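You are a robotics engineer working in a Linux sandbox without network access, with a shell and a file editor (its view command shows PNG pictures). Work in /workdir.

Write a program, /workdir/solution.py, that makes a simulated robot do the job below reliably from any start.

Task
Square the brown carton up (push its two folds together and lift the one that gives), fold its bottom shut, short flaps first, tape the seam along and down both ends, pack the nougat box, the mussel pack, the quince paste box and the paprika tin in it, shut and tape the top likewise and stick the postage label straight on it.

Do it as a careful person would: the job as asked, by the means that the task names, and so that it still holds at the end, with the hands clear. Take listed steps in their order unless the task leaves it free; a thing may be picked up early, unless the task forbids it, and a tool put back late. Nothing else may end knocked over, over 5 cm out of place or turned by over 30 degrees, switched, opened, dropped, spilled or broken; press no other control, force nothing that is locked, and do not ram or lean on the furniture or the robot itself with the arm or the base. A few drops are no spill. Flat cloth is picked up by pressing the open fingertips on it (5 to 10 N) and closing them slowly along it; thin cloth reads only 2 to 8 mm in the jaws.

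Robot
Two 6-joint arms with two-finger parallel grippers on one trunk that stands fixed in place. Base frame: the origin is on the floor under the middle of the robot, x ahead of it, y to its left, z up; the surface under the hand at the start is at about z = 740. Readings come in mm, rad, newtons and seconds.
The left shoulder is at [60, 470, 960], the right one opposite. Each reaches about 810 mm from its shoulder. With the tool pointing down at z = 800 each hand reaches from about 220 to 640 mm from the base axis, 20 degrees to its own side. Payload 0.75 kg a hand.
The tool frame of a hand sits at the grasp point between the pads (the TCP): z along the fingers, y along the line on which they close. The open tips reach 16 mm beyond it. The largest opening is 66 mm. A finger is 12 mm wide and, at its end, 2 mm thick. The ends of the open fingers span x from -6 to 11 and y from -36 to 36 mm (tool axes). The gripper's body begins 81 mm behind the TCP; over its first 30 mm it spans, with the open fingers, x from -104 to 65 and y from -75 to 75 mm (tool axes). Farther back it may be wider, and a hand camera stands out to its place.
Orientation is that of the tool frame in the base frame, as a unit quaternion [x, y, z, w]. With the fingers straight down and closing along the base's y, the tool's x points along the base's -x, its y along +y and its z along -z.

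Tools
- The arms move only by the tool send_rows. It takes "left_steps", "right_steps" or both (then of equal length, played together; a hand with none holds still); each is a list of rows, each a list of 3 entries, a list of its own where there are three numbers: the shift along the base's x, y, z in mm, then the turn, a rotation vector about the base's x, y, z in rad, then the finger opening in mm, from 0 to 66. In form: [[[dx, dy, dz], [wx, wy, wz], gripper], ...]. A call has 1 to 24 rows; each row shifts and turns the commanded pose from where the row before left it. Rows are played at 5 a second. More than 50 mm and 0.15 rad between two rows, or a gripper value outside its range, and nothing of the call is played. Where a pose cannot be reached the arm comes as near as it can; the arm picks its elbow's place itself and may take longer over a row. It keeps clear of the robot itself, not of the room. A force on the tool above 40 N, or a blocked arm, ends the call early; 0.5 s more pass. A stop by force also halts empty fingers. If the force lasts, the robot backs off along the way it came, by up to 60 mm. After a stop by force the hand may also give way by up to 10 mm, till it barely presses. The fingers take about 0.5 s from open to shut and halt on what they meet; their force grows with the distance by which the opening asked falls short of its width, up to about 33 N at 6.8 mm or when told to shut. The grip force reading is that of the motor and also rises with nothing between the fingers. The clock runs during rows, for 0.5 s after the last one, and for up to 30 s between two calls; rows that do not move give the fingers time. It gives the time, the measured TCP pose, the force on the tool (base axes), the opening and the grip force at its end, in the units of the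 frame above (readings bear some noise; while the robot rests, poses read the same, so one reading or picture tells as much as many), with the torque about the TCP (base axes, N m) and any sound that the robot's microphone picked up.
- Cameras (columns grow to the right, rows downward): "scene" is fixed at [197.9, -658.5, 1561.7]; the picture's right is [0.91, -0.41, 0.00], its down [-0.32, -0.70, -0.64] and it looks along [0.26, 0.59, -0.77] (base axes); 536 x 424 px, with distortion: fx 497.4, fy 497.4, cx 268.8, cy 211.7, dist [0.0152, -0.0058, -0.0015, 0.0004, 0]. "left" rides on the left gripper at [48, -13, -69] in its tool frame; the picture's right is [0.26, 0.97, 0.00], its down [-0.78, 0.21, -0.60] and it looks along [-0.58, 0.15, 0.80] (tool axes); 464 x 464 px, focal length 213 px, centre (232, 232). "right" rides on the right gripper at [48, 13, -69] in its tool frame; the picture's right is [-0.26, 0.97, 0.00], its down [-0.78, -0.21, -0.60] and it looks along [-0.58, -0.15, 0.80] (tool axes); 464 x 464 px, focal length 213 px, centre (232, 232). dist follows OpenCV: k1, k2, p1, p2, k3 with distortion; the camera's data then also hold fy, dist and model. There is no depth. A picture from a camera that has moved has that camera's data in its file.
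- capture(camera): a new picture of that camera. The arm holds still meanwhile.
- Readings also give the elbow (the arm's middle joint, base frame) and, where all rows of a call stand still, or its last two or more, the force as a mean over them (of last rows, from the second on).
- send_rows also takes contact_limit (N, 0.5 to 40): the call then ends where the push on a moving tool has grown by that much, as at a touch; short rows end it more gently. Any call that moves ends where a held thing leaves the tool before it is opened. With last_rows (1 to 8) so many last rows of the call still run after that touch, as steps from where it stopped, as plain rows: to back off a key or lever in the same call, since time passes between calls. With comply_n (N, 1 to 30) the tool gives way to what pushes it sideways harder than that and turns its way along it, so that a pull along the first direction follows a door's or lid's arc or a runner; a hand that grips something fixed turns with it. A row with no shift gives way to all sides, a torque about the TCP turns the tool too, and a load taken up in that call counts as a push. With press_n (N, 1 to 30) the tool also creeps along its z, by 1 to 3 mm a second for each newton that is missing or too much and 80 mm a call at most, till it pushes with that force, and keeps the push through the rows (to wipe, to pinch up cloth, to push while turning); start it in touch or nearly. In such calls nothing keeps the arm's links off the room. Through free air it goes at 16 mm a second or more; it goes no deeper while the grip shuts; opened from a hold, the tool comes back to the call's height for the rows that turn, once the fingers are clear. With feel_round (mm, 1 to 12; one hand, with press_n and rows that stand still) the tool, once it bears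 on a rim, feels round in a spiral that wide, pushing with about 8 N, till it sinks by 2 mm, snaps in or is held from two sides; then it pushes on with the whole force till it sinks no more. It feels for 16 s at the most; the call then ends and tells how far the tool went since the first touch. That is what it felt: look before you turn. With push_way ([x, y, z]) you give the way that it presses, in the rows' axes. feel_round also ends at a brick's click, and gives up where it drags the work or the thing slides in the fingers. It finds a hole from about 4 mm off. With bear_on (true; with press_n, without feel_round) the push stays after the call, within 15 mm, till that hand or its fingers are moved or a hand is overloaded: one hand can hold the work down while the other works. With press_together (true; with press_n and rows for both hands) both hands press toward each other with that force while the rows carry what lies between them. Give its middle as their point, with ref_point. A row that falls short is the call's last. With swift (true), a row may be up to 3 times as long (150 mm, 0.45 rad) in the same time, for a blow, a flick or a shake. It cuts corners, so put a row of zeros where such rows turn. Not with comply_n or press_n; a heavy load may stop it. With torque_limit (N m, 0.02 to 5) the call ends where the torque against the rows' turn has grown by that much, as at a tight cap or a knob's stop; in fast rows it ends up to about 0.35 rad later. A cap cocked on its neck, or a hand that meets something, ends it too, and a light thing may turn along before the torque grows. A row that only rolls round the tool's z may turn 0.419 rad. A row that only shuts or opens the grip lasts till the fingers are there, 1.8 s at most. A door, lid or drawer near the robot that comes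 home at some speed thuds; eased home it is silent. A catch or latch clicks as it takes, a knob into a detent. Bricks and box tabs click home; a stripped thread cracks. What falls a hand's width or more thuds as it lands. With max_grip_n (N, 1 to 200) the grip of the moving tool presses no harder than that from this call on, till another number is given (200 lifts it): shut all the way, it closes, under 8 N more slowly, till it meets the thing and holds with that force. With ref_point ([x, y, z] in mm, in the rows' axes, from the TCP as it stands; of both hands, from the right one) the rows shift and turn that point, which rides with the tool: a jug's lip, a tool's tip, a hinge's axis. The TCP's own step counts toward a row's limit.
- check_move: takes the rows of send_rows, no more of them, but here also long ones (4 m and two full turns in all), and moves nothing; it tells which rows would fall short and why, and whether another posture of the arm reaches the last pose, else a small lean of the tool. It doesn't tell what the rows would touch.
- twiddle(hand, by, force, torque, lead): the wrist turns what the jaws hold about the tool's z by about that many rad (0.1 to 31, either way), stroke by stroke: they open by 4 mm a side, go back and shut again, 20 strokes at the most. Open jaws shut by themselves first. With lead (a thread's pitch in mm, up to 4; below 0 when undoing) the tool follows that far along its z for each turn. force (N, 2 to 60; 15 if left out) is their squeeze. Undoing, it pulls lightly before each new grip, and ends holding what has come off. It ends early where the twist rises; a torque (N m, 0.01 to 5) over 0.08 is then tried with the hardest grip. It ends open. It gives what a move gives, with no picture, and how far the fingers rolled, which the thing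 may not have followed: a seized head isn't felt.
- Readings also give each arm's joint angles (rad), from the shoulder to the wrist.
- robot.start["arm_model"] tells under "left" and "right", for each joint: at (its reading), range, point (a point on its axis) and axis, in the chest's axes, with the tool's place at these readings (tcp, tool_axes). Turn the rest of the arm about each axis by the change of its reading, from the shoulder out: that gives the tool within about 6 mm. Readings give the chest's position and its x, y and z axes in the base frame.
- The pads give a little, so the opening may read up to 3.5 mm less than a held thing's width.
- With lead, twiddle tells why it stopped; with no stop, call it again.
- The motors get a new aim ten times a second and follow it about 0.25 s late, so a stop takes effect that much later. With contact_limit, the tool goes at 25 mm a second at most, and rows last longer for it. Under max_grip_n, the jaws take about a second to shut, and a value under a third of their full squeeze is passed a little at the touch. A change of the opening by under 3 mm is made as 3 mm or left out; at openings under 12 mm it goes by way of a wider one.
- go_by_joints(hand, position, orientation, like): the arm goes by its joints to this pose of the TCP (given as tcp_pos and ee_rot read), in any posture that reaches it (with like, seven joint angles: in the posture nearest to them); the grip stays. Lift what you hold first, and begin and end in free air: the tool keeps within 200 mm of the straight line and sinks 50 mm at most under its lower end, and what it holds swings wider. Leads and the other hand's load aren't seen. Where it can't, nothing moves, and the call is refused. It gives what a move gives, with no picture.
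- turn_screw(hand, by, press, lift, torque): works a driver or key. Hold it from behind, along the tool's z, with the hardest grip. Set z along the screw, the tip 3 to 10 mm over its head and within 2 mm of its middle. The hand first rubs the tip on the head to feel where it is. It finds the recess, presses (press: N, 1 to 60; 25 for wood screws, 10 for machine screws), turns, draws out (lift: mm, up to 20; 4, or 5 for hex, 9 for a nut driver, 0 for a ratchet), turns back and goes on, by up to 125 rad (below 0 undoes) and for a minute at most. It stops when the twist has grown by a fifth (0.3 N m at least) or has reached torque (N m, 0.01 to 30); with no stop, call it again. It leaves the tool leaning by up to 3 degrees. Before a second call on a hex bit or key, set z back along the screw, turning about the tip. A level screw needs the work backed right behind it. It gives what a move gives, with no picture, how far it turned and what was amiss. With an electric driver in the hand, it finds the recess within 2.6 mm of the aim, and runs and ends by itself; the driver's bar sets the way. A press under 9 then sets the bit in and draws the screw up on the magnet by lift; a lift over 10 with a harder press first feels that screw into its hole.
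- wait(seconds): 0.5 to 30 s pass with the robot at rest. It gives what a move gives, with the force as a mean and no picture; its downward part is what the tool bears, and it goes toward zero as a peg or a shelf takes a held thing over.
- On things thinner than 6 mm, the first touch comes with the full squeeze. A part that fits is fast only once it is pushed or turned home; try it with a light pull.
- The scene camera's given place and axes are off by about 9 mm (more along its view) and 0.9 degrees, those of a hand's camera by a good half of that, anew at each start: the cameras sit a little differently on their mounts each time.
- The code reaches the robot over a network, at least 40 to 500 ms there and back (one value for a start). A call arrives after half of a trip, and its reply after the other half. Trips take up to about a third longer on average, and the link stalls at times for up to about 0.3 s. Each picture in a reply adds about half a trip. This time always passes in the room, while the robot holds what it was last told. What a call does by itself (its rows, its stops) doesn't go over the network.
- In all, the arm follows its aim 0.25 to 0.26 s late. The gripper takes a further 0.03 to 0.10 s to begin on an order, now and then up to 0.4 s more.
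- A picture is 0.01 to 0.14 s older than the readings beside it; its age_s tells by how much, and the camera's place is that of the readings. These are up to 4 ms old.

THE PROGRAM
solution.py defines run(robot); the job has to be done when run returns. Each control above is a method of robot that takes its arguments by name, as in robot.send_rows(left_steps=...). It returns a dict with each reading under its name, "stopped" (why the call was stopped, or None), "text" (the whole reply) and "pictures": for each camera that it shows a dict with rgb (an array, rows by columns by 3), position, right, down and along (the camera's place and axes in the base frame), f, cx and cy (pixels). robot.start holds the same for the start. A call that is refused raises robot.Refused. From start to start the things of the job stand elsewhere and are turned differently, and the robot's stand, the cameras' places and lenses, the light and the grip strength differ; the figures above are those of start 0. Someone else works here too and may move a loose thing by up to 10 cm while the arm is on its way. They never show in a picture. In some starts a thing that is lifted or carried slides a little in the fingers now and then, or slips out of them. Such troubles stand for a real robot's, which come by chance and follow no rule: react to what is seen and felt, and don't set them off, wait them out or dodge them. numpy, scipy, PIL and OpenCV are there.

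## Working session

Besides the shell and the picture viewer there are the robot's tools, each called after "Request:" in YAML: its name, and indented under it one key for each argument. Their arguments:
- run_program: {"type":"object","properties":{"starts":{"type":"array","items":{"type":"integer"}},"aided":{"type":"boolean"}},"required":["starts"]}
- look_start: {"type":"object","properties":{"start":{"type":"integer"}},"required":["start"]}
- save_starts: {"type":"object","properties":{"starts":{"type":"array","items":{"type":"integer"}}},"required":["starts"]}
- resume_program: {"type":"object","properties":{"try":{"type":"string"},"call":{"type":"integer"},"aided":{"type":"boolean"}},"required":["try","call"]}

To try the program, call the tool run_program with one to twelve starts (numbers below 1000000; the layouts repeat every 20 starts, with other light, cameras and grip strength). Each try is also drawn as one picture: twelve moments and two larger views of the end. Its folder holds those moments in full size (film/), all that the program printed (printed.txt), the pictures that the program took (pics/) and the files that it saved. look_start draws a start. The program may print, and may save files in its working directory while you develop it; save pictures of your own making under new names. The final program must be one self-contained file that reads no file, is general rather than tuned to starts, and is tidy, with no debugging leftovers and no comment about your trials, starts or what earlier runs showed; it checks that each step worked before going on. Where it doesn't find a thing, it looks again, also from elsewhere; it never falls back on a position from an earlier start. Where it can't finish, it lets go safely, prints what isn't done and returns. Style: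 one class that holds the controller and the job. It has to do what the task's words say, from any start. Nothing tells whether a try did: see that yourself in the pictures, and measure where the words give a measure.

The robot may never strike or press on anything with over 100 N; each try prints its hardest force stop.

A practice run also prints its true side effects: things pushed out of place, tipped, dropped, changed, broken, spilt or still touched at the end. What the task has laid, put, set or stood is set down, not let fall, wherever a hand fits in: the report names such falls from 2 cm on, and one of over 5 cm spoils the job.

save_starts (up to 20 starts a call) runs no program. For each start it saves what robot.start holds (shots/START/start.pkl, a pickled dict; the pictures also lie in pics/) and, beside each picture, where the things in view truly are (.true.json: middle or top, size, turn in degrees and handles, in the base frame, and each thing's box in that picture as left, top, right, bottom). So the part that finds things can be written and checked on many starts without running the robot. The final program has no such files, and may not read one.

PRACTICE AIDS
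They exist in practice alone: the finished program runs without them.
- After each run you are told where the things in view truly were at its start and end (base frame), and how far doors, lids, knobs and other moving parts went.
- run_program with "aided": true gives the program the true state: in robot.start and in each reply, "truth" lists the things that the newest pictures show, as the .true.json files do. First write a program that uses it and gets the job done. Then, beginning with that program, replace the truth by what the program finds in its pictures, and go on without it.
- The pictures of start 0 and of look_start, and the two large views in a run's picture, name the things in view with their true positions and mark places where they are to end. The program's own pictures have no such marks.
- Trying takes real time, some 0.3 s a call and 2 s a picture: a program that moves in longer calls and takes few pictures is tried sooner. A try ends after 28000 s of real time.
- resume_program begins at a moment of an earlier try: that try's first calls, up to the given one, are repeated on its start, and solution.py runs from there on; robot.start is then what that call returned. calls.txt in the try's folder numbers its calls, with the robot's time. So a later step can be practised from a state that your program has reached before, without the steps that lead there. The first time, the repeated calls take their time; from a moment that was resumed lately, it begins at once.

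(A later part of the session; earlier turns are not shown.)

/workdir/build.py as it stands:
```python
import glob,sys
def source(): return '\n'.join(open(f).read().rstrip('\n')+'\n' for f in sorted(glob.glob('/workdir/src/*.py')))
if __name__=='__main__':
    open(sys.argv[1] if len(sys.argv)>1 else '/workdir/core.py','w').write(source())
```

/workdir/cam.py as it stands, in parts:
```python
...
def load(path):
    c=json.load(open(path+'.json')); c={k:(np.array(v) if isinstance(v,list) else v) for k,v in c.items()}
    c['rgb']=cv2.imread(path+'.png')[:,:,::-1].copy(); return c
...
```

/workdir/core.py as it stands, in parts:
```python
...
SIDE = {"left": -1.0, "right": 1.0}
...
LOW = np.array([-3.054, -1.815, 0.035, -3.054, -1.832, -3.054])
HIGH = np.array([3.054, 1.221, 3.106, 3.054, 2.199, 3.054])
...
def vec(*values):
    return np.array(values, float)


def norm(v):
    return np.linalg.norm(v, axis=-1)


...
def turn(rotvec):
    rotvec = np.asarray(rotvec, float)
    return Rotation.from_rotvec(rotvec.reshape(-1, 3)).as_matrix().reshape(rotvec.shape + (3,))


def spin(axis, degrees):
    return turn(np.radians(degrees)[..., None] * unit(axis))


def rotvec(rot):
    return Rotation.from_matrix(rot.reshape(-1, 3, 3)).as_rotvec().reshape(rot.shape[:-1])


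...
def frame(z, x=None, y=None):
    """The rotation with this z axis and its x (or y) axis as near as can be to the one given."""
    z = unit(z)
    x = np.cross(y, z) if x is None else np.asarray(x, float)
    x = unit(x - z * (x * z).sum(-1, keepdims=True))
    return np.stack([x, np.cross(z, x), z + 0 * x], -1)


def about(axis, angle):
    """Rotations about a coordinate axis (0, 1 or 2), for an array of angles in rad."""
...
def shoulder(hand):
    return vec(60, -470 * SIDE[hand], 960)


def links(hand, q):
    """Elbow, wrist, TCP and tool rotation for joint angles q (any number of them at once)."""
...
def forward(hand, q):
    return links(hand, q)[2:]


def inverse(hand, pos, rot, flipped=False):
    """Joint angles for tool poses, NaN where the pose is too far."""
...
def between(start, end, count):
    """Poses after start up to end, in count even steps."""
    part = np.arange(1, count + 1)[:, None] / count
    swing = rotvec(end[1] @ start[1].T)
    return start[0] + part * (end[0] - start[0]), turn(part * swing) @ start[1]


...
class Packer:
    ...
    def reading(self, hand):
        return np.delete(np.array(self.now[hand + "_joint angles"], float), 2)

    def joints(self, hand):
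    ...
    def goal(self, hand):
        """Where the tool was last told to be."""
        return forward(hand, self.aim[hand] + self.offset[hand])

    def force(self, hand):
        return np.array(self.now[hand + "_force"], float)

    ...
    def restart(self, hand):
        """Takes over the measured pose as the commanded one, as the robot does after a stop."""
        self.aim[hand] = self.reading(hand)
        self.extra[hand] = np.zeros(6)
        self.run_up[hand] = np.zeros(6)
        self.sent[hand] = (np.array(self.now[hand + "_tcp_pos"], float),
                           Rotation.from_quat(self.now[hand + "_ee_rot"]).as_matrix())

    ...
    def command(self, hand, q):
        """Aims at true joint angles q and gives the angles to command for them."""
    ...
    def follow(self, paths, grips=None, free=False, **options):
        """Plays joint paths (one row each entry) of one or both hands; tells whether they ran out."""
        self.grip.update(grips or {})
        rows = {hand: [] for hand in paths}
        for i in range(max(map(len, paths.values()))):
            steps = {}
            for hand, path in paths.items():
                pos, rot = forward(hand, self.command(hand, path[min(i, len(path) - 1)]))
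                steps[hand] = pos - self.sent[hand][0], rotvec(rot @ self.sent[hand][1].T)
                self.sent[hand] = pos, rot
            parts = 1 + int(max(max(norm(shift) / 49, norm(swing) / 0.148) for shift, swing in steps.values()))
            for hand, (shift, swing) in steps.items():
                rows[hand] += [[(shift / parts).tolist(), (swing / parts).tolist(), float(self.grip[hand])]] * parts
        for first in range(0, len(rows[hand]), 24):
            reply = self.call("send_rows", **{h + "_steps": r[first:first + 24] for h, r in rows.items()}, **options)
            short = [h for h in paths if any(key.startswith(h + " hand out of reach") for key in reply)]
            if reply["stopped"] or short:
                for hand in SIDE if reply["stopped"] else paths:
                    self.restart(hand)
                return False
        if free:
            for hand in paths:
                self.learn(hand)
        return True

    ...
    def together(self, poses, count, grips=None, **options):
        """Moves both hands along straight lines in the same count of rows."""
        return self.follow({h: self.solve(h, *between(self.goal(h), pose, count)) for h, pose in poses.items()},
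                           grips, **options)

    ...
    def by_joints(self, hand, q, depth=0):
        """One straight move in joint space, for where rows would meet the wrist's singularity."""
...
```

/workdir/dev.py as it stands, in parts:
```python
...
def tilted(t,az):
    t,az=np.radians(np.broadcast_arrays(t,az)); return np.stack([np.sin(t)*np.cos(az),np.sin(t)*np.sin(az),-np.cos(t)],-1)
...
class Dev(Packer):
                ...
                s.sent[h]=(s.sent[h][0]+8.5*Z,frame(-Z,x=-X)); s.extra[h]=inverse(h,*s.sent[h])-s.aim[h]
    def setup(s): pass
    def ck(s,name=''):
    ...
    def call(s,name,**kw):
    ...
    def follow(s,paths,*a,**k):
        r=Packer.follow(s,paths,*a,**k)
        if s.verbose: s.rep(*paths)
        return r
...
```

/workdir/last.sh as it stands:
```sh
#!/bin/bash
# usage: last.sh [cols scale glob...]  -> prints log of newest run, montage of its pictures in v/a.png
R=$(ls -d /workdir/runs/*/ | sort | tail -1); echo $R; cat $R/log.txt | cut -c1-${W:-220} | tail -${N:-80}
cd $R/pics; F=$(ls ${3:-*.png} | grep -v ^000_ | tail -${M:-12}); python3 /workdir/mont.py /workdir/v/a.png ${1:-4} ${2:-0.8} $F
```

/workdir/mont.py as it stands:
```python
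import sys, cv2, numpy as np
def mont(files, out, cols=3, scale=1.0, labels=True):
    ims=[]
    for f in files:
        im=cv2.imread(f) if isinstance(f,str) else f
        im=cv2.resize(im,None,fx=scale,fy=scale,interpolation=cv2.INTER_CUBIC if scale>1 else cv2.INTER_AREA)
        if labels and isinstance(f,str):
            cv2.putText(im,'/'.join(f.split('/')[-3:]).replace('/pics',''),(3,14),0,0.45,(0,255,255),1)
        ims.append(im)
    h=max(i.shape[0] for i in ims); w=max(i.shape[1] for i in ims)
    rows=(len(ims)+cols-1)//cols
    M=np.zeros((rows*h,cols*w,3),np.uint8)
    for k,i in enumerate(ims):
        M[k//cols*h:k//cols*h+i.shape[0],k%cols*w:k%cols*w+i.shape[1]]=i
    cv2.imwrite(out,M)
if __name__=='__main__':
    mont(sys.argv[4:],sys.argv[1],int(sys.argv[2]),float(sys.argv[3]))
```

```bash
cd /workdir && W=130 ./last.sh 4 0.7 | sed 's/ a \[.*//'; grep "^\[{" runs/032_start6/log.txt | python3 -c "
import sys
for t in eval(sys.stdin.read()):
    if 'wall' in t['name'] or t['name']=='brown carton': print({k:t[k] for k in t if k in('name','centre','pivot','now','size','yaw','tilt')})"
```

```text
/workdir/runs/032_start6/
loaded /workdir/runs/027_start6/ck_62.30.pkl
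[53]  l 427 -72 833 e 4 -5 13 F 11 -13 -6
[54]  r 383 -437 917 e 5 -3 6 F 0 0 -7
     th 2.0 c 419 -176 746 u [-0.11 -0.99  0.  ]
[56]  l 447 23 810 e 5 -3 13 F 13 -12 -7
[57]  r 401 -378 797 e 4 -3 2 F 2 -1 4
[58]  l 450 22 770 e 8 -5 19 F -10 10 4 | r 403 -375 762 e 6 0 2 F -7 -0 6
[59]  r 400 -376 760 e 3 -1 -0 F 10 -2 4
[60]  r 393 -374 760 e -4 1 -0 F 7 -0 -8
[61]  r 403 -375 763 e 6 0 3 F -3 -1 -2
[62]  r 402 -341 760 e 1 -2 0 F -7 -2 5
[63]  r 403 -332 778 e 1 -0 2 F -1 1 -8
     th 2.0 c 421 -152 746 u [-0.11 -0.99 -0.  ]
[65]  r 405 -322 788 e 2 -0 1 F -2 -1 -8
     th 2.0 c 421 -152 746 u [-0.11 -0.99 -0.  ]
[67]  l 450 19 774 e 8 -6 15 F -0 2 -6 | r 405 -319 822 e 2 -0 3 F -1 -1 -7
     th 2.0 c 421 -152 746 u [-0.11 -0.99 -0.  ]
[69]  l 442 14 768 e 1 -2 10 F 3 -3 2 | r 406 -317 851 e 2 -2 1 F -1 -1 -7
     th 2.0 c 421 -152 746 u [-0.11 -0.99 -0.  ]
[71]  l 446 -9 776 e 7 -6 17 F -9 9 6 | r 406 -316 875 e 2 -1 2 F -0 -0 -7
     th 2.0 c 421 -152 746 u [-0.11 -0.99 -0.  ]
[73]  l 444 -33 776 e 8 -6 19 F -10 10 6 | r 406 -309 893 e 1 -1 1 F -0 -1 -8
     th 2.0 c 421 -152 746 u [-0.11 -0.99 -0.  ]
[75]  l 441 -47 774 e 6 -6 17 F -11 9 6 | r 409 -289 900 e 2 -2 -0 F -10 -3 -2
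     th 2.0 c 421 -152 746 u [-0.11 -0.99 -0.  ]
[77]  l 440 -52 775 e 6 -6 18 F -8 8 6 | r 412 -264 900 e 2 -2 -0 F -8 -4 -0
     th 2.0 c 421 -152 746 u [-0.11 -0.99 -0.  ]
[{'name': 'nougat box', 'centre': [572.0, 200.0, 759.0], 'size': [135.0, 52.0, 22.0], 'yaw': 87.0, 'tilt': 0, 'foot_top_z': [748.0
[79]  l 435 -44 765 e 1 -2 8 F 5 -4 -4 | r 402 -328 901 e -0 -2 0 F 10 4 -3
     th 2.0 c 421 -152 746 u [-0.11 -0.99 -0.  ]
[81]  l 437 -28 766 e 1 -2 5 F 12 -11 -10 | r 396 -389 906 e 0 -1 1 F 10 1 -4
     th 2.0 c 421 -152 746 u [-0.11 -0.99  0.  ]
[83]  l 441 17 853 e -0 -1 6 F 11 -9 -6 | r 398 -399 970 e 3 -2 1 F 1 1 -7
     th 2.0 c 421 -152 746 u [-0.11 -0.99  0.  ]
CK open call 85 t 96.4
{'name': 'brown carton left wall', 'centre': [432.0, -48.0, 748.0], 'pivot': [424.0, -120.0, 749.0], 'now': 2.0}
{'name': 'brown carton back wall', 'centre': [413.0, -224.0, 751.0], 'pivot': [401.0, -329.0, 749.0], 'now': 178.0}
{'name': 'brown carton right wall', 'centre': [409.0, -257.0, 744.0], 'pivot': [417.0, -185.0, 743.0], 'now': 2.0}
```

```bash
cd /workdir && cat > solution.py <<'EOF'
exec(open('/workdir/dev.py').read())
def run(robot):
    d=Dev(robot); d.verbose=False; rng=np.random.default_rng(1); D=[]
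    d.learn=lambda h:None
    for h in SIDE: d.lead[h][:]=0
    d.together({h:(vec(350,-250*SIDE[h],1100),d.goal(h)[1]) for h in SIDE},8)
    def rec(tag):
        for h in SIDE: D.append((h,tag,d.aim[h]+d.extra[h],d.reading(h),d.run_up[h].copy(),d.force(h),np.array(d.now[h+'_moment'])))
    for i in range(26):
        Q={}
        for h in SIDE:
            while True:
                az=rng.uniform(-25,15)*SIDE[h]; r=rng.uniform(300,720); p=shoulder(h)*[1,1,0]+r*(spin(Z,az)@X)+rng.uniform(1080,1150)*Z
                q=inverse(h,p,frame(tilted(rng.uniform(0,50),az+rng.uniform(-60,60)),x=-X)@spin(Z,rng.uniform(-70,70)))
                if not np.isnan(q).any() and q[4]>.3 and (q>LOW+.15).all() and (q<HIGH-.15).all() and q[2]>.5: break
            Q[h]=q
        d.follow({h:np.linspace(d.aim[h],Q[h],13)[1:] for h in SIDE}); rec('big')
        if i%4==0: d.call('wait',seconds=2); rec('wait')
        for j in range(2):
            s={h:-np.sign(d.run_up[h])*(.07 if j==0 else -.006) for h in SIDE}
            d.follow({h:np.linspace(d.aim[h],d.aim[h]+s[h],4)[1:] for h in SIDE}); rec('back' if j==0 else 'nudge')
    pickle.dump(D,open('fric.pkl','wb'))
EOF
```

```text
(no output)
```

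Request:
run_program:
  starts: [6,11,23]

```text
start 6: the program ran to its end; ended at 169 s after 86 calls; force stops 0; side effects: none; picture: runs/033_start6/film.png
truly, at the start (base frame, mm): brown carton middle [431.0, -128.0, 742.0], turned -90.0 degrees; nougat box middle [572.0, 200.0, 759.0], turned 87.0 degrees; brown carton inside top [388.0, -128.0, 816.0], turned -90.0 degrees; mussel pack middle [486.0, 193.0, 762.0], turned 82.0 degrees; quince paste box middle [398.0, 326.0, 766.0], turned 81.0 degrees; paprika tin middle [518.0, 315.0, 781.0], turned 91.0 degrees; postage label middle [372.0, 203.0, 823.0], turned 85.0 degrees; label feeder middle [346.0, 206.0, 785.0], turned 85.0 degrees; brown carton left bottom flap middle [349.0, -95.0, 748.0], turned to 0.0 degrees (shut 90.0, open 0.0); brown carton front bottom flap middle [345.0, -128.0, 742.0], turned to 0.0 degrees (shut 90.0, open 0.0); brown carton left wall middle [431.0, -95.0, 748.0], turned to 2.0 degrees (shut 90.0, open 0.0); parcel board middle [451.0, 246.0, 744.0], turned 85.0 degrees; brown carton left top flap middle [512.0, -95.0, 748.0], turned to 0.0 degrees (shut 90.0, open 0.0); brown carton back bottom flap middle [346.0, -273.0, 751.0], turned to 0.0 degrees (shut 90.0, open 0.0); brown carton front top flap middle [516.0, -128.0, 742.0], turned to 0.0 degrees (shut 90.0, open 0.0); brown carton back wall middle [431.0, -273.0, 751.0], turned to 178.0 degrees (shut 90.0, open 0.0)
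truly, at the end (base frame, mm): brown carton middle [431.0, -128.0, 742.0], turned -90.0 degrees; nougat box middle [572.0, 200.0, 759.0], turned 87.0 degrees; brown carton inside top [388.0, -128.0, 816.0], turned -90.0 degrees; mussel pack middle [486.0, 193.0, 762.0], turned 82.0 degrees; quince paste box middle [398.0, 326.0, 766.0], turned 81.0 degrees; paprika tin middle [518.0, 315.0, 781.0], turned 91.0 degrees; postage label middle [372.0, 203.0, 823.0], turned 85.0 degrees; red tape gun middle [459.0, -477.0, 777.0], turned 0.0 degrees; tape gun board middle [460.0, -490.0, 744.0], turned -90.0 degrees; brown carton back top flap middle [516.0, -273.0, 751.0], turned to 0.0 degrees (shut 90.0, open 0.0)
truly, parts that move: brown carton left bottom flap turns from 90 (shut) to 0 (open) degrees: 0 at the start, 0 to 0 on the way, 0 at the end; brown carton front bottom flap turns from 90 (shut) to 0 (open) degrees: 0 at the start, 0 to 0 on the way, 0 at the end; brown carton left wall turns from 90 (shut) to 0 (open) degrees: 2 at the start, 2 to 2 on the way, 2 at the end; brown carton left top flap turns from 90 (shut) to 0 (open) degrees: 0 at the start, 0 to 0 on the way, 0 at the end; brown carton back bottom flap turns from 90 (shut) to 0 (open) degrees: 0 at the start, 0 to 0 on the way, 0 at the end; brown carton front top flap turns from 90 (shut) to 0 (open) degrees: 0 at the start, 0 to 0 on the way, 0 at the end; brown carton back wall turns from 90 (shut) to 0 (open) degrees: 178 at the start, 178 to 178 on the way, 178 at the end; brown carton back top flap turns from 90 (shut) to 0 (open) degrees: 0 at the start, 0 to 0 on the way, 0 at the end

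start 11: the program ran to its end; ended at 168 s after 86 calls; force stops 0; side effects: none; picture: runs/033_start11/film.png
truly, at the start (base frame, mm): nougat box middle [646.0, 78.0, 759.0], turned 92.0 degrees; brown carton inside top [459.0, -133.0, 816.0], turned -99.0 degrees; mussel pack middle [561.0, 62.0, 762.0], turned 87.0 degrees; quince paste box middle [460.0, 187.0, 766.0], turned 86.0 degrees; paprika tin middle [580.0, 188.0, 781.0], turned 96.0 degrees; postage label middle [446.0, 61.0, 823.0], turned 90.0 degrees; brown carton back bottom flap middle [393.0, -269.0, 751.0], turned to 0.0 degrees (shut 90.0, open 0.0); label feeder middle [420.0, 61.0, 785.0], turned 90.0 degrees; brown carton front bottom flap middle [416.0, -126.0, 742.0], turned to 0.0 degrees (shut 90.0, open 0.0); brown carton left bottom flap middle [425.0, -95.0, 748.0], turned to 0.0 degrees (shut 90.0, open 0.0); brown carton back wall middle [477.0, -283.0, 751.0], turned to 178.0 degrees (shut 90.0, open 0.0); brown carton left wall middle [506.0, -108.0, 748.0], turned to 2.0 degrees (shut 90.0, open 0.0); brown carton back top flap middle [561.0, -297.0, 751.0], turned to 0.0 degrees (shut 90.0, open 0.0); brown carton front top flap middle [584.0, -154.0, 742.0], turned to 0.0 degrees (shut 90.0, open 0.0); brown carton left top flap middle [586.0, -121.0, 748.0], turned to 0.0 degrees (shut 90.0, open 0.0); parcel board middle [521.0, 112.0, 744.0], turned 90.0 degrees
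truly, at the end (base frame, mm): nougat box middle [646.0, 78.0, 759.0], turned 92.0 degrees; brown carton inside top [459.0, -133.0, 816.0], turned -99.0 degrees; mussel pack middle [561.0, 62.0, 762.0], turned 87.0 degrees; quince paste box middle [460.0, 187.0, 766.0], turned 86.0 degrees; paprika tin middle [580.0, 188.0, 781.0], turned 96.0 degrees; postage label middle [446.0, 61.0, 823.0], turned 90.0 degrees; red tape gun middle [491.0, -471.0, 777.0], turned -4.0 degrees; tape gun board middle [491.0, -483.0, 744.0], turned -94.0 degrees; brown carton back top flap middle [561.0, -297.0, 751.0], turned to 0.0 degrees (shut 90.0, open 0.0)
truly, parts that move: brown carton back bottom flap turns from 90 (shut) to 0 (open) degrees: 0 at the start, 0 to 0 on the way, 0 at the end; brown carton front bottom flap turns from 90 (shut) to 0 (open) degrees: 0 at the start, 0 to 0 on the way, 0 at the end; brown carton left bottom flap turns from 90 (shut) to 0 (open) degrees: 0 at the start, 0 to 0 on the way, 0 at the end; brown carton back wall turns from 90 (shut) to 0 (open) degrees: 178 at the start, 178 to 178 on the way, 178 at the end; brown carton left wall turns from 90 (shut) to 0 (open) degrees: 2 at the start, 2 to 2 on the way, 2 at the end; brown carton back top flap turns from 90 (shut) to 0 (open) degrees: 0 at the start, 0 to 0 on the way, 0 at the end; brown carton front top flap turns from 90 (shut) to 0 (open) degrees: 0 at the start, 0 to 0 on the way, 0 at the end; brown carton left top flap turns from 90 (shut) to 0 (open) degrees: 0 at the start, 0 to 0 on the way, 0 at the end

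start 23: the program ran to its end; ended at 173 s after 86 calls; force stops 0; side effects: none; picture: runs/033_start23/film.png
truly, at the start (base frame, mm): nougat box middle [382.0, 156.0, 759.0], turned -87.0 degrees; brown carton inside top [433.0, -130.0, 816.0], turned -100.0 degrees; mussel pack middle [467.0, 173.0, 762.0], turned -92.0 degrees; quince paste box middle [569.0, 50.0, 766.0], turned -93.0 degrees; paprika tin middle [449.0, 47.0, 781.0], turned -83.0 degrees; postage label middle [582.0, 175.0, 823.0], turned -89.0 degrees; parcel board middle [508.0, 123.0, 744.0], turned -89.0 degrees; brown carton back bottom flap middle [364.0, -265.0, 751.0], turned to 0.0 degrees (shut 90.0, open 0.0); brown carton front bottom flap middle [391.0, -123.0, 742.0], turned to 0.0 degrees (shut 90.0, open 0.0); brown carton left bottom flap middle [400.0, -91.0, 748.0], turned to 0.0 degrees (shut 90.0, open 0.0); label feeder middle [608.0, 176.0, 785.0], turned -89.0 degrees; brown carton back wall middle [448.0, -281.0, 751.0], turned to 178.0 degrees (shut 90.0, open 0.0); brown carton left wall middle [480.0, -106.0, 748.0], turned to 2.0 degrees (shut 90.0, open 0.0); brown carton back top flap middle [532.0, -296.0, 751.0], turned to 0.0 degrees (shut 90.0, open 0.0); brown carton left top flap middle [560.0, -121.0, 748.0], turned to 0.0 degrees (shut 90.0, open 0.0); brown carton front top flap middle [558.0, -154.0, 742.0], turned to 0.0 degrees (shut 90.0, open 0.0)
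truly, at the end (base frame, mm): nougat box middle [382.0, 156.0, 759.0], turned -87.0 degrees; brown carton inside top [433.0, -130.0, 816.0], turned -100.0 degrees; mussel pack middle [467.0, 173.0, 762.0], turned -92.0 degrees; quince paste box middle [569.0, 50.0, 766.0], turned -93.0 degrees; paprika tin middle [449.0, 47.0, 781.0], turned -83.0 degrees; postage label middle [582.0, 175.0, 823.0], turned -89.0 degrees; red tape gun middle [499.0, -537.0, 777.0], turned -4.0 degrees; tape gun board middle [500.0, -549.0, 744.0], turned -94.0 degrees; brown carton back top flap middle [532.0, -296.0, 751.0], turned to 0.0 degrees (shut 90.0, open 0.0)
truly, parts that move: brown carton back bottom flap turns from 90 (shut) to 0 (open) degrees: 0 at the start, 0 to 0 on the way, 0 at the end; brown carton front bottom flap turns from 90 (shut) to 0 (open) degrees: 0 at the start, 0 to 0 on the way, 0 at the end; brown carton left bottom flap turns from 90 (shut) to 0 (open) degrees: 0 at the start, 0 to 0 on the way, 0 at the end; brown carton back wall turns from 90 (shut) to 0 (open) degrees: 178 at the start, 178 to 178 on the way, 178 at the end; brown carton left wall turns from 90 (shut) to 0 (open) degrees: 2 at the start, 2 to 2 on the way, 2 at the end; brown carton back top flap turns from 90 (shut) to 0 (open) degrees: 0 at the start, 0 to 0 on the way, 0 at the end; brown carton left top flap turns from 90 (shut) to 0 (open) degrees: 0 at the start, 0 to 0 on the way, 0 at the end; brown carton front top flap turns from 90 (shut) to 0 (open) degrees: 0 at the start, 0 to 0 on the way, 0 at the end
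```

```bash
cd /workdir; ls -l --time-style=full-iso runs/033*/fric.pkl runs/033*/solution.py | cut -c30-; cat > an6.py <<'EOF'
exec(open('dev.py').read())
def loads(h,q):
    e,w,p,R=links(h,q); S=shoulder(h); a1=about(2,SIDE[h]*q[...,0]); rad=a1[...,0]; com=w+R[...,2]*80
    fore=a1@about(1,q[...,1]+q[...,2]); ax4=fore[...,2]*SIDE[h]; ax5=(fore@about(2,SIDE[h]*q[...,3]))[...,1]
    t=lambda ax,arm:(np.cross(arm,-Z)*ax).sum(-1)
    g2=((e-S)*rad).sum(-1)*.35+((w-S)*rad).sum(-1)*.25+((com-S)*rad).sum(-1)*.4
    g3=((w-e)*rad).sum(-1)*.4+((com-e)*rad).sum(-1)*.6
    return np.stack([0*g2,g2/400,g3/300,t(ax4,R[...,2]),t(ax5,R[...,2]),0*g2],-1)
for st in (6,11,23):
  D=pickle.load(open(f'runs/033_start{st}/fric.pkl','rb'))
  for h in SIDE:
    E=[x for x in D if x[0]==h]; tag=np.array([x[1] for x in E]); qc,qm,ru=[np.array([x[i] for x in E]) for i in (2,3,4)]; e=(qm-qc)*1000; G=loads(h,qm); s=np.sign(ru)
    w=np.flatnonzero(tag=='wait'); print(st,h,'creep',np.abs(qm[w]-qm[w-1]).max(0)*1000)
    for j in range(6):
        m=(tag!='wait')&(np.abs(ru[:,j])>.06); A=np.column_stack([np.ones(len(e)),G[:,j],-s[:,j],-s[:,j]*abs(G[:,j])])
        x=np.linalg.lstsq(A[m],e[m,j],rcond=None)[0]; r=e[:,j]-A@x
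        if st==6 or j in(1,2): print('  j',j+1,x.round(1),'rms %.1f'%r[m].std(),'by tag',[(t,round((r*s[:,j])[m&(tag==t)].mean(),1),round(r[m&(tag==t)].std(),1)) for t in('big','back','nudge')].__repr__().replace('np.float64',''),'G',G[:,j].min().round(2),G[:,j].max().round(2))
EOF
python3 an6.py
```

```text
3 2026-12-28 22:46:50.873366099 +0000 runs/033_start11/fric.pkl
0 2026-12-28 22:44:50.747205715 +0000 runs/033_start11/solution.py
3 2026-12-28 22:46:57.992332541 +0000 runs/033_start23/fric.pkl
0 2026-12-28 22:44:51.792757613 +0000 runs/033_start23/solution.py
3 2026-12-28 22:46:50.910285103 +0000 runs/033_start6/fric.pkl
0 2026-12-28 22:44:49.754654664 +0000 runs/033_start6/solution.py
6 left creep [2. 5. 7. 2. 3. 5.]
  j 1 [1. 0. 4. 0.] rms 3.6 by tag [('big', (0.3), (3.4)), ('back', (-0.7), (3.8)), ('nudge', (0.5), (3.5))] G 0.0 0.0
  j 2 [ 5.2 19.5  9.1 12.7] rms 4.2 by tag [('big', (-0.6), (4.7)), ('back', (-0.4), (3.6)), ('nudge', (0.9), (4.1))] G 0.32 0.95
  j 3 [1.6 9.7 5.1 1.9] rms 7.4 by tag [('big', (-1.9), (8.1)), ('back', (-0.5), (6.7)), ('nudge', (2.3), (7.3))] G 0.93 1.1
  j 4 [5.1 5.9 2.7 5.4] rms 5.4 by tag [('big', (0.5), (5.3)), ('back', (-1.2), (5.2)), ('nudge', (0.7), (5.6))] G -0.59 0.62
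  j 5 [-11.1   8.1   4.2   2.6] rms 7.5 by tag [('big', (-0.2), (8.1)), ('back', (-0.8), (6.9)), ('nudge', (1.0), (7.3))] G 0.01 0.54
  j 6 [-2.4  0.   5.1  0. ] rms 5.8 by tag [('big', (2.3), (6.7)), ('back', (-1.2), (5.3)), ('nudge', (-1.0), (5.3))] G 0.0 0.0
6 right creep [3. 2. 5. 4. 2. 5.]
  j 1 [-4.3  0.   3.7  0. ] rms 2.9 by tag [('big', (1.2), (3.2)), ('back', (-0.7), (3.0)), ('nudge', (-0.3), (2.5))] G 0.0 0.0
  j 2 [ 1.1 21.8  6.1 14.3] rms 6.9 by tag [('big', (-1.3), (7.5)), ('back', (0.2), (6.6)), ('nudge', (0.9), (6.4))] G 0.34 1.07
  j 3 [ 139.5 -131.1  -12.4   18.7] rms 10.2 by tag [('big', (-1.0), (11.6)), ('back', (-0.6), (10.0)), ('nudge', (1.6), (8.7))] G 0.91 1.12
  j 4 [ 9.5 11.1  4.   1.1] rms 5.5 by tag [('big', (2.3), (5.6)), ('back', (-1.7), (5.4)), ('nudge', (-0.3), (5.5))] G -0.63 0.67
  j 5 [-2.8 23.7  3.4  2.3] rms 11.0 by tag [('big', (-1.8), (12.0)), ('back', (0.0), (10.2)), ('nudge', (1.7), (10.6))] G -0.08 0.74
  j 6 [-10.6   0.    4.4   0. ] rms 6.2 by tag [('big', (1.2), (6.4)), ('back', (-1.2), (6.0)), ('nudge', (-0.0), (6.1))] G 0.0 0.0
11 left creep [4. 3. 5. 7. 3. 3.]
  j 2 [ 1.1 25.3  6.2 13.3] rms 3.9 by tag [('big', (-0.5), (3.7)), ('back', (-0.2), (3.6)), ('nudge', (0.7), (4.3))] G 0.32 0.95
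  j 3 [-3.5  9.4  4.4  3.6] rms 6.8 by tag [('big', (-0.6), (6.8)), ('back', (-0.5), (6.5)), ('nudge', (1.1), (7.0))] G 0.92 1.1
11 right creep [4. 4. 7. 4. 5. 2.]
  j 2 [ 4.  18.9  5.7 15.1] rms 3.7 by tag [('big', (-0.5), (4.6)), ('back', (-0.2), (3.0)), ('nudge', (0.7), (3.4))] G 0.35 1.07
  j 3 [ 79.1 -65.5  18.7 -10.1] rms 5.6 by tag [('big', (-1.7), (6.5)), ('back', (0.0), (4.5)), ('nudge', (1.7), (5.6))] G 0.91 1.12
23 left creep [ 4.  8. 18.  2. 10.  2.]
  j 2 [ 5.2 18.2  7.2 12.9] rms 4.0 by tag [('big', (-0.7), (4.6)), ('back', (-0.1), (3.8)), ('nudge', (0.8), (3.5))] G 0.32 0.95
  j 3 [ 73.7 -59.2  46.3 -35.4] rms 7.1 by tag [('big', (-1.5), (8.0)), ('back', (-0.7), (6.5)), ('nudge', (2.1), (6.7))] G 0.93 1.1
23 right creep [3. 4. 5. 3. 4. 3.]
  j 2 [ 5.3 11.2 10.   9.8] rms 5.8 by tag [('big', (-0.9), (5.9)), ('back', (-0.1), (6.0)), ('nudge', (0.9), (5.4))] G 0.35 1.07
  j 3 [ 150.8 -124.5  -18.    24.5] rms 8.7 by tag [('big', (-4.4), (9.9)), ('back', (0.8), (8.1)), ('nudge', (3.5), (7.8))] G 0.92 1.12
```

```bash
cd /workdir && cat >> an6.py <<'EOF'
print()
D=pickle.load(open(f'runs/033_start23/fric.pkl','rb')); h='right'
E=[x for x in D if x[0]==h]
for x in E[:44]:
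    e=(x[3]-x[2])*1000; p1,R1=forward(h,x[3]); p0,R0=forward(h,x[2]); print(x[1][:4],I(np.sign(x[4])).ljust(18),'|',I(e).ljust(26),'|',I(p1-p0).ljust(12),I(rotvec(R1@R0.T)*1000).ljust(14),'|',I(x[5]).ljust(12), x[3].round(1))
EOF
python3 an6.py | tail -44; head -c 900 runs/033_start23/calls.txt
```

```text
big -1 1 -1 -1 -1 1    | 2 8 31 1 -15 -8            | 1 1 -13      6 22 11        | -7 1 -6      [-0.3  0.   1.3 -0.   1.5  0.9]
wait -1 1 -1 -1 -1 1    | -1 8 27 1 -17 -8           | 1 -0 -11     4 16 8         | -6 2 -4      [-0.3  0.   1.3 -0.   1.5  0.9]
back 1 -1 1 1 1 -1      | -2 24 17 -9 -24 6          | 6 -4 -14     -4 18 -11      | 13 -2 6      [-0.2 -0.   1.4  0.1  1.6  0.8]
nudg 1 -1 1 1 1 -1      | -2 25 17 -8 -25 1          | 6 -4 -14     -4 17 -6       | 12 -3 6      [-0.2 -0.   1.4  0.1  1.6  0.8]
big 1 -1 1 -1 -1 -1    | -3 25 15 3 -12 6           | 4 -1 -15     6 28 -7        | 13 -1 7      [-0.  -0.1  1.5  0.   1.3  0.6]
back -1 1 -1 1 1 1      | 4 -9 38 -6 -30 -1          | -1 1 -8      -6 -1 2        | -11 2 -8     [-0.1 -0.   1.5  0.1  1.3  0.7]
nudg -1 1 -1 1 1 1      | 1 -9 37 -2 -25 -4          | -2 0 -8      -3 3 3         | -9 2 -7      [-0.1 -0.   1.5  0.1  1.4  0.7]
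big -1 -1 1 1 -1 -1    | -6 25 3 6 -1 -11           | 3 -3 -8      15 17 3        | 8 -4 4       [-0.6 -0.4  1.9  0.6  1.4 -1.1]
back 1 1 -1 -1 1 1      | -12 -3 24 10 -8 -18        | -2 -1 -6     8 3 1          | -7 4 -7      [-0.5 -0.4  1.9  0.5  1.4 -1. ]
nudg 1 1 -1 -1 1 1      | -13 -1 23 12 -5 -21        | -2 -1 -6     11 4 4         | -7 3 -7      [-0.5 -0.4  1.9  0.5  1.4 -1. ]
big 1 1 -1 -1 1 1      | -2 -20 63 2 -38 -9         | -0 -1 -8     0 5 7          | -20 -3 -13   [0.2 0.5 0.6 0.  2.  1.2]
back -1 -1 1 1 -1 -1    | 5 16 50 -10 -33 0          | 5 1 -22      -12 32 -2      | 23 2 13      [0.1 0.5 0.7 0.1 1.9 1.1]
nudg -1 -1 1 1 -1 -1    | 8 22 42 -14 -25 3          | 5 2 -22      -17 38 -3      | 15 2 6       [0.1 0.5 0.7 0.1 1.9 1.1]
big -1 -1 1 -1 -1 -1   | -6 31 11 12 -10 -2         | 5 1 -15      11 32 -2       | 15 1 7       [ 0.   0.1  1.3  0.   1.7 -0.1]
wait -1 -1 1 -1 -1 -1   | -6 29 14 11 -12 -3         | 4 0 -15      10 31 -1       | 12 1 6       [ 0.   0.1  1.3  0.   1.7 -0.1]
back 1 1 -1 1 1 1       | -6 -5 34 0 -23 -7          | -1 -2 -8     1 6 -0         | -13 -2 -7    [ 0.1  0.1  1.3  0.1  1.8 -0.1]
nudg 1 1 -1 1 1 1       | -7 -5 33 3 -25 -8          | -1 -2 -8     4 3 -0         | -12 -2 -8    [ 0.1  0.1  1.3  0.1  1.8 -0.1]
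big 1 -1 1 -1 -1 1     | -1 16 17 -3 -18 -2         | 3 -0 -12     -7 14 2        | 10 2 7       [ 0.3  0.1  1.3 -0.   1.7  0.9]
back -1 1 -1 1 1 -1     | 4 -7 35 -7 -27 5           | -1 0 -8      -7 1 -2        | -14 -3 -9    [0.2 0.2 1.3 0.  1.7 0.8]
nudg -1 1 -1 1 1 -1     | 5 -5 30 -11 -24 9          | -1 -0 -7     -11 -0 -6      | -13 -3 -7    [0.2 0.2 1.3 0.  1.7 0.8]
big -1 -1 1 -1 -1 -1   | -2 26 11 10 -11 -3         | 4 0 -14      17 22 3        | 12 -3 6      [-0.3 -0.   1.6 -0.1  1.4 -0.1]
back 1 1 -1 1 1 1       | -8 -5 29 5 -21 -14         | -2 -2 -7     3 3 7          | -12 2 -8     [-0.2 -0.   1.5 -0.   1.5 -0.1]
nudg 1 1 -1 1 1 1       | -8 -1 24 2 -17 -15         | -2 -2 -7     1 7 8          | -10 2 -7     [-0.2  0.   1.5 -0.   1.5 -0.1]
big 1 1 -1 1 -1 -1     | -9 5 26 14 -8 -12          | -0 -3 -13    8 22 4         | -23 3 -10    [-0.1  0.6  0.7  0.1  1.2 -1. ]
back -1 -1 1 -1 1 1     | -3 43 15 18 -17 -14        | 7 0 -30      16 39 14       | 23 -4 7      [-0.2  0.6  0.8 -0.   1.2 -0.9]
nudg -1 -1 1 -1 1 1     | -4 41 19 17 -20 -13        | 7 -0 -30     16 38 12       | 22 -4 6      [-0.2  0.6  0.8 -0.   1.2 -0.9]
big -1 -1 1 -1 -1 1    | -2 28 14 5 -15 -9          | 4 -0 -17     6 29 9         | 13 -3 4      [-0.2 -0.   1.7 -0.3  0.8  0.9]
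wait -1 -1 1 -1 -1 1    | -2 25 19 2 -19 -6          | 3 -0 -17     5 26 8         | 11 -3 3      [-0.2 -0.1  1.7 -0.3  0.8  0.9]
back 1 1 -1 1 1 -1      | -4 -5 34 -6 -23 5          | -3 -2 -9     -2 6 -2        | -11 2 -5     [-0.1 -0.   1.7 -0.2  0.9  0.9]
nudg 1 1 -1 1 1 -1      | -5 -4 33 -5 -23 9          | -3 -2 -9     2 5 -6         | -10 1 -5     [-0.1 -0.   1.7 -0.2  0.9  0.9]
big 1 1 -1 -1 1 -1     | -11 -2 23 22 -17 -3        | -1 -2 -9     17 17 2        | -12 -5 -5    [ 0.4  0.2  1.4 -0.8  1.4 -0.2]
back -1 -1 1 1 -1 1     | 1 33 11 6 -8 -7            | 3 3 -19      -8 41 11       | 13 6 4       [ 0.3  0.2  1.4 -0.7  1.3 -0.1]
nudg -1 -1 1 1 -1 1     | 0 34 12 5 -10 -9           | 4 2 -20      -10 42 13      | 14 5 4       [ 0.3  0.2  1.4 -0.7  1.3 -0.1]
big -1 -1 1 1 1 -1     | -4 27 14 4 -19 -8          | 5 -3 -14     12 17 0        | 11 -5 4      [-0.5 -0.   1.5  0.2  1.4 -0.2]
back 1 1 -1 -1 -1 1     | -9 -7 34 13 -12 -14        | -4 0 -8      13 8 4         | -12 4 -6     [-0.4  0.   1.4  0.2  1.4 -0.1]
nudg 1 1 -1 -1 -1 1     | -10 -9 34 14 -15 -16       | -4 -0 -7     12 3 5         | -9 3 -3      [-0.4  0.   1.4  0.2  1.4 -0.1]
big 1 1 -1 -1 -1 -1    | -11 3 14 23 0 -10          | -3 -1 -9     22 17 -2       | -6 1 -0      [-0.2  0.2  1.4 -0.4  1.1 -1.1]
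back -1 -1 1 1 1 1      | -6 42 -5 16 -2 -22         | 6 -1 -19     17 38 15       | 14 -4 4      [-0.3  0.2  1.4 -0.3  1.2 -1.1]
nudg -1 -1 1 1 1 1      | -5 37 4 15 -6 -21          | 4 -1 -20     17 38 16       | 14 -4 4      [-0.3  0.1  1.4 -0.3  1.2 -1.1]
big 1 -1 1 -1 -1 1     | -9 35 4 16 -4 -17          | 3 -2 -18     18 36 7        | 13 -4 4      [-0.2  0.1  1.5 -0.3  1.2 -0.8]
wait 1 -1 1 -1 -1 1     | -7 35 6 14 -4 -15          | 3 -1 -18     18 38 7        | 12 -3 4      [-0.2  0.1  1.6 -0.3  1.2 -0.8]
back -1 1 -1 1 1 -1     | -5 -2 27 14 -14 -10        | -3 1 -9      14 9 7         | -12 5 -7     [-0.3  0.1  1.5 -0.2  1.2 -0.9]
nudg -1 1 -1 1 1 -1     | -6 -1 24 13 -13 -11        | -2 1 -8      13 9 7         | -11 4 -6     [-0.3  0.1  1.5 -0.2  1.2 -0.9]
big 1 -1 1 -1 -1 -1    | -8 37 -1 17 8 -7           | 3 -2 -19     19 43 -7       | 13 -2 5      [-0.1  0.   1.6 -0.4  0.9 -1.3]
1 2.2 s send_rows
2 5.2 s send_rows
3 7.8 s wait
4 9.0 s send_rows
5 10.2 s send_rows
6 13.3 s send_rows
7 14.6 s send_rows
8 15.8 s send_rows
9 18.8 s send_rows
10 20.0 s send_rows
11 21.2 s send_rows
12 24.2 s send_rows
13 25.7 s send_rows
14 26.9 s send_rows
15 29.9 s send_rows
16 32.5 s wait
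17 33.7 s send_rows
18 35.0 s send_rows
19 38.0 s send_rows
20 39.2 s send_rows
21 40.4 s send_rows
22 43.4 s send_rows
23 44.6 s send_rows
24 45.9 s send_rows
25 49.1 s send_rows
26 50.3 s send_rows
27 51.6 s send_rows
28 54.9 s send_rows
29 57.5 s wait
30 58.8 s send_rows
31 60.0 s send_rows
32 63.6 s send_rows
33 64.8 s send_rows
34 66.0 s send_rows
35 69.1 s send_rows
36 70.4 s send_rows
37 71.6 s send_rows
38 74.6 s send_rows
39 75.9 s send_rows
40 77.1 s send_rows
41 80.1 s send_rows
42 82.7 s wait
43 84.0 s send_rows
44 85.2 s send_rows
45 90.6 s send_rows
46 91.8 s send_rows
47 93.0 s sen
```

```bash
cd /workdir && cat > an7.py <<'EOF'
exec(open('an6.py').read().split('for st in')[0])
for st in (6,11,23):
  D=pickle.load(open(f'runs/033_start{st}/fric.pkl','rb'))
  for h in SIDE:
    E=[x for x in D if x[0]==h and x[1]!='wait']; qc,qm,ru=[np.array([x[i] for x in E]) for i in (2,3,4)]; G=loads(h,qm); s=np.sign(ru); m=np.abs(ru)>.06
    P,R=forward(h,qc)
    def res(x):
        q=inverse(h,P+x[:3],turn(x[3:6]/1000)@R); a,b,c=x[6:].reshape(3,6)
        return np.r_[np.nan_to_num((qm-q)*1000-(a*G-s*(b+c*abs(G))))[m],x[6:]*.05]
    f=least_squares(res,np.zeros(24)); x=f.x; r=np.zeros(m.shape); r[m]=f.fun[:m.sum()]
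    print(st,h[0],'off',x[:6].round(1),'sag',x[6:12][1:5].round(1),'dead',x[12:18].round(1),x[18:][1:5].round(1),'rms',r.std(0).round(1))
EOF
python3 an7.py; python3 - <<'EOF'
import pickle,numpy as np
for s in (6,11,3,0):
    d=pickle.load(open(f'/workdir/shots/{s}/start.pkl','rb')); print(s,d['left_ee_rot'],d['right_ee_rot'],d['right_tcp_pos'])
EOF
```

```text
6 l off [ 0.2 -1.7 -2.6 -5.5  2.6 -3.7] sag [25.6  4.5  6.1 -8.8] dead [ 4.1  9.4 12.5  2.8  4.2  4.9] [12.4 -5.   5.1  2.7] rms [3.4 4.2 7.2 5.2 7.6 5.5]
6 r off [-1.7 -0.5 -5.7  8.9 15.9  5. ] sag [21.  -9.   0.3 10.4] dead [ 3.7  6.8 -5.4  4.2  3.8  4.4] [14.1 12.  -0.3  1.7] rms [3.  5.1 8.2 5.7 9.3 5. ]
11 l off [ 0.4 -1.8 -2.  -4.4  3.5 -4.1] sag [23.5  3.6  6.6 -0.6] dead [3.4 6.4 6.3 2.4 3.7 3.8] [13.2  1.7  6.4  2. ] rms [2.8 3.8 6.5 4.2 6.9 4.2]
11 r off [-0.4  1.1 -4.2  3.1  5.4  4.4] sag [25.1 -2.3  7.3 10.5] dead [ 3.6  5.7 28.4  4.5  5.4  5.3] [ 15.4 -19.2   0.7   1.5] rms [2.3 3.  4.8 4.6 6.1 4.8]
23 l off [-0.4 -1.1 -4.  -3.2  5.9 -2.8] sag [25.   0.4  3.4 -0. ] dead [ 3.9  7.6 45.7  2.6  5.3  5.1] [ 12.6 -34.7   4.5  -1.6] rms [2.7 3.8 6.7 3.9 6.1 4.1]
23 r off [-1.3  0.  -4.3  5.4  0.9  5.1] sag [26.9 -1.   9.4  8.8] dead [ 3.3 10.  -2.3  5.5  4.5  5.7] [10.  10.  -1.2 -1.1] rms [3.2 3.9 6.5 6.3 7.4 6.5]
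6 [0.0, 1.0, 0.004, -0.003] [-0.001, 1.0, -0.005, -0.004] [343.5, -86.7, 1030.5]
11 [0.001, 1.0, 0.005, -0.004] [-0.001, 1.0, -0.005, -0.004] [373.9, -187.8, 987.6]
3 [0.0, 1.0, 0.005, -0.004] [-0.001, 1.0, -0.004, -0.004] [367.2, -200.0, 1027.9]
0 [0.0, 1.0, 0.005, -0.005] [-0.001, 1.0, -0.004, -0.004] [350.5, -228.6, 1077.4]
```

```bash
cd /workdir && python3 - <<'EOF'
s=open('src/20_motion.py').read()
old=s[s.index('        rows = {hand: [] for hand in paths}'):s.index('        for first in range(0, len(rows[hand]), 24):')]
new='''        rows = {hand: [] for hand in paths}
        for i in range(max(map(len, paths.values()))):
            poses = {h: forward(h, self.command(h, path[min(i, len(path) - 1)])) for h, path in paths.items()}
            size = max(max(norm(pos - self.sent[h][0]) / 49, norm(rotvec(rot @ self.sent[h][1].T)) / 0.147)
                       for h, (pos, rot) in poses.items())
            for hand, pose in poses.items():
                for pos, rot in zip(*between(self.sent[hand], pose, int(size) + 1)):
                    shift = np.round(pos - self.sent[hand][0], 1)
                    swing = np.round(rotvec(rot @ self.sent[hand][1].T), 3)
                    self.sent[hand] = self.sent[hand][0] + shift, turn(swing) @ self.sent[hand][1]
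                    rows[hand].append([shift.tolist(), swing.tolist(), float(self.grip[hand])])
'''
s=s.replace(old,new)
s=s.replace('''        return np.delete(np.array(self.now[hand + "_joint angles"], float), 2)
''','''        """The joint angles as read, freed of their noise by the steadier reading of the tool's pose."""
        rough = np.delete(np.array(self.now[hand + "_joint angles"], float), 2)
        fine = inverse(hand, *self.read_pose(hand), rough[4] < 0)
        return fine if np.abs(fine - rough).max() < 0.02 else rough

    def read_pose(self, hand):
        return (np.array(self.now[hand + "_tcp_pos"], float),
                Rotation.from_quat(self.now[hand + "_ee_rot"]).as_matrix())
''')
s=s.replace('''        self.sent[hand] = (np.array(self.now[hand + "_tcp_pos"], float),
                           Rotation.from_quat(self.now[hand + "_ee_rot"]).as_matrix())''','''        self.sent[hand] = self.read_pose(hand)''')
open('src/20_motion.py','w').write(s)
s=open('dev.py').read()
s=s[:s.index("        else:\n            for h in SIDE:\n                s.sent")]+s[s.index("    def setup(s)"):]
open('dev.py','w').write(s)
s=open('solution.py').read()
s=s.replace("    d.together({h:(vec(350,-250*SIDE[h],1100),d.goal(h)[1]) for h in SIDE},8)\n","    for h in SIDE: d.by_joints(h,inverse(h,vec(350,-250*SIDE[h],1100),d.goal(h)[1]))\n")
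s=s.replace("np.array(d.now[h+'_moment'])))","np.array(d.now[h+'_moment']),np.delete(d.now[h+'_joint angles'],2)))")
open('solution.py','w').write(s)
EOF
```

```text
(no output)
```

Request:
run_program:
  starts: [6]

```text
start 6: the program ran to its end; ended at 171 s after 87 calls; force stops 0; side effects: none; picture: runs/034_start6/film.png
truly, at the start (base frame, mm): brown carton middle [431.0, -128.0, 742.0], turned -90.0 degrees; nougat box middle [572.0, 200.0, 759.0], turned 87.0 degrees; brown carton inside top [388.0, -128.0, 816.0], turned -90.0 degrees; mussel pack middle [486.0, 193.0, 762.0], turned 82.0 degrees; quince paste box middle [398.0, 326.0, 766.0], turned 81.0 degrees; paprika tin middle [518.0, 315.0, 781.0], turned 91.0 degrees; postage label middle [372.0, 203.0, 823.0], turned 85.0 degrees; label feeder middle [346.0, 206.0, 785.0], turned 85.0 degrees; brown carton left bottom flap middle [349.0, -95.0, 748.0], turned to 0.0 degrees (shut 90.0, open 0.0); brown carton front bottom flap middle [345.0, -128.0, 742.0], turned to 0.0 degrees (shut 90.0, open 0.0); brown carton left wall middle [431.0, -95.0, 748.0], turned to 2.0 degrees (shut 90.0, open 0.0); parcel board middle [451.0, 246.0, 744.0], turned 85.0 degrees; brown carton left top flap middle [512.0, -95.0, 748.0], turned to 0.0 degrees (shut 90.0, open 0.0); brown carton back bottom flap middle [346.0, -273.0, 751.0], turned to 0.0 degrees (shut 90.0, open 0.0); brown carton front top flap middle [516.0, -128.0, 742.0], turned to 0.0 degrees (shut 90.0, open 0.0); brown carton back wall middle [431.0, -273.0, 751.0], turned to 178.0 degrees (shut 90.0, open 0.0)
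truly, at the end (base frame, mm): brown carton middle [431.0, -128.0, 742.0], turned -90.0 degrees; nougat box middle [572.0, 200.0, 759.0], turned 87.0 degrees; brown carton inside top [388.0, -128.0, 816.0], turned -90.0 degrees; mussel pack middle [486.0, 193.0, 762.0], turned 82.0 degrees; quince paste box middle [398.0, 326.0, 766.0], turned 81.0 degrees; paprika tin middle [518.0, 315.0, 781.0], turned 91.0 degrees; postage label middle [372.0, 203.0, 823.0], turned 85.0 degrees; red tape gun middle [459.0, -477.0, 777.0], turned 0.0 degrees; tape gun board middle [460.0, -490.0, 744.0], turned -90.0 degrees; brown carton back top flap middle [516.0, -273.0, 751.0], turned to 0.0 degrees (shut 90.0, open 0.0)
truly, parts that move: brown carton left bottom flap turns from 90 (shut) to 0 (open) degrees: 0 at the start, 0 to 0 on the way, 0 at the end; brown carton front bottom flap turns from 90 (shut) to 0 (open) degrees: 0 at the start, 0 to 0 on the way, 0 at the end; brown carton left wall turns from 90 (shut) to 0 (open) degrees: 2 at the start, 2 to 2 on the way, 2 at the end; brown carton left top flap turns from 90 (shut) to 0 (open) degrees: 0 at the start, 0 to 0 on the way, 0 at the end; brown carton back bottom flap turns from 90 (shut) to 0 (open) degrees: 0 at the start, 0 to 0 on the way, 0 at the end; brown carton front top flap turns from 90 (shut) to 0 (open) degrees: 0 at the start, 0 to 0 on the way, 0 at the end; brown carton back wall turns from 90 (shut) to 0 (open) degrees: 178 at the start, 178 to 178 on the way, 178 at the end; brown carton back top flap turns from 90 (shut) to 0 (open) degrees: 0 at the start, 0 to 0 on the way, 0 at the end
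```

```bash
cd /workdir && sed -i 's/runs\/033/runs\/034/; s/(6,11,23)/(6,)/' an7.py && cat >> an7.py <<'EOF'
    print('rough-fine',(np.array([x[7]-x[3] for x in E])*1000).mean(0),(np.array([x[7]-x[3] for x in E])*1000).std(0))
    for j in (1,3,4): print(j,I(r[::3,j]),'|',I(r[1::3,j]))
EOF
python3 an7.py
```

```text
6 l off [ 0.2 -0.2  1.3  0.7 -2.5 -0.4] sag [27.9  9.3  9.2  3.3] dead [ 3.8 10.8 -6.4  3.   3.9  4. ] [10.3 12.8  1.1  2.6] rms [2.4 2.7 4.3 3.  3.5 3.9]
rough-fine [ 0.15  1.71 -2.4  -0.45  1.11 -0.63] [0.91 0.93 1.25 1.54 1.19 1.56]
1 2 6 4 -6 2 -3 3 2 2 -3 2 6 3 2 0 1 3 -2 0 -0 0 -2 0 -1 0 -4 | 0 -1 1 -5 2 3 -1 2 -5 4 1 -2 1 2 1 3 -0 2 -0 -2 -2 1 0 3 -3 -3
3 0 1 2 -5 7 -3 -1 1 -2 2 0 -7 0 4 2 5 -6 1 -7 0 1 1 -2 3 1 2 | 1 -3 -4 1 4 -3 -4 -2 2 2 -2 -6 3 2 4 -3 -0 1 6 2 5 -1 -1 -1 -3 2
4 2 10 -1 -1 3 -3 2 4 2 -0 -2 0 3 0 2 7 -1 -6 -4 -3 -4 7 1 -1 3 0 | -4 -0 3 -4 1 3 4 1 -4 5 3 -4 -5 -1 0 2 -6 -0 -3 -1 -8 0 4 3 -2 3
6 r off [-0.9 -0.1 -1.5  1.2  4.4  1.7] sag [25.9  2.6  5.3  0.9] dead [  3.2   6.3 -12.9   2.9   5.3   2.9] [14.4 19.3  1.7 -1.1] rms [2.1 2.8 5.1 3.4 4.5 4. ]
rough-fine [ 0.12  1.74 -2.36 -0.25  0.96 -0.69] [0.76 1.13 1.51 1.24 1.44 1.36]
1 0 -1 3 1 5 0 -2 3 0 1 3 4 2 3 -2 -3 4 0 0 2 -6 1 -0 -1 -3 0 | -6 -3 0 -7 3 -6 -4 9 -3 3 2 -1 -2 -2 -0 -0 5 -1 2 0 -2 2 -2 0 2 -2
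3 0 0 0 -3 -1 -2 -3 -3 3 3 -5 2 0 -5 -4 -1 3 5 10 5 -7 -1 1 1 4 1 | 1 -8 -2 -4 -3 -3 -2 -4 1 -3 3 -5 5 4 -0 5 3 -3 2 0 0 2 1 -1 0 3
4 -4 1 0 -0 7 7 -6 2 -2 5 3 8 0 6 1 -6 7 -4 -5 -0 -7 -2 -5 2 -2 1 | -2 -4 2 -9 6 -5 -1 13 -9 6 7 -0 -1 -2 4 -0 8 -5 -1 -1 -0 2 5 2 3 -3
```

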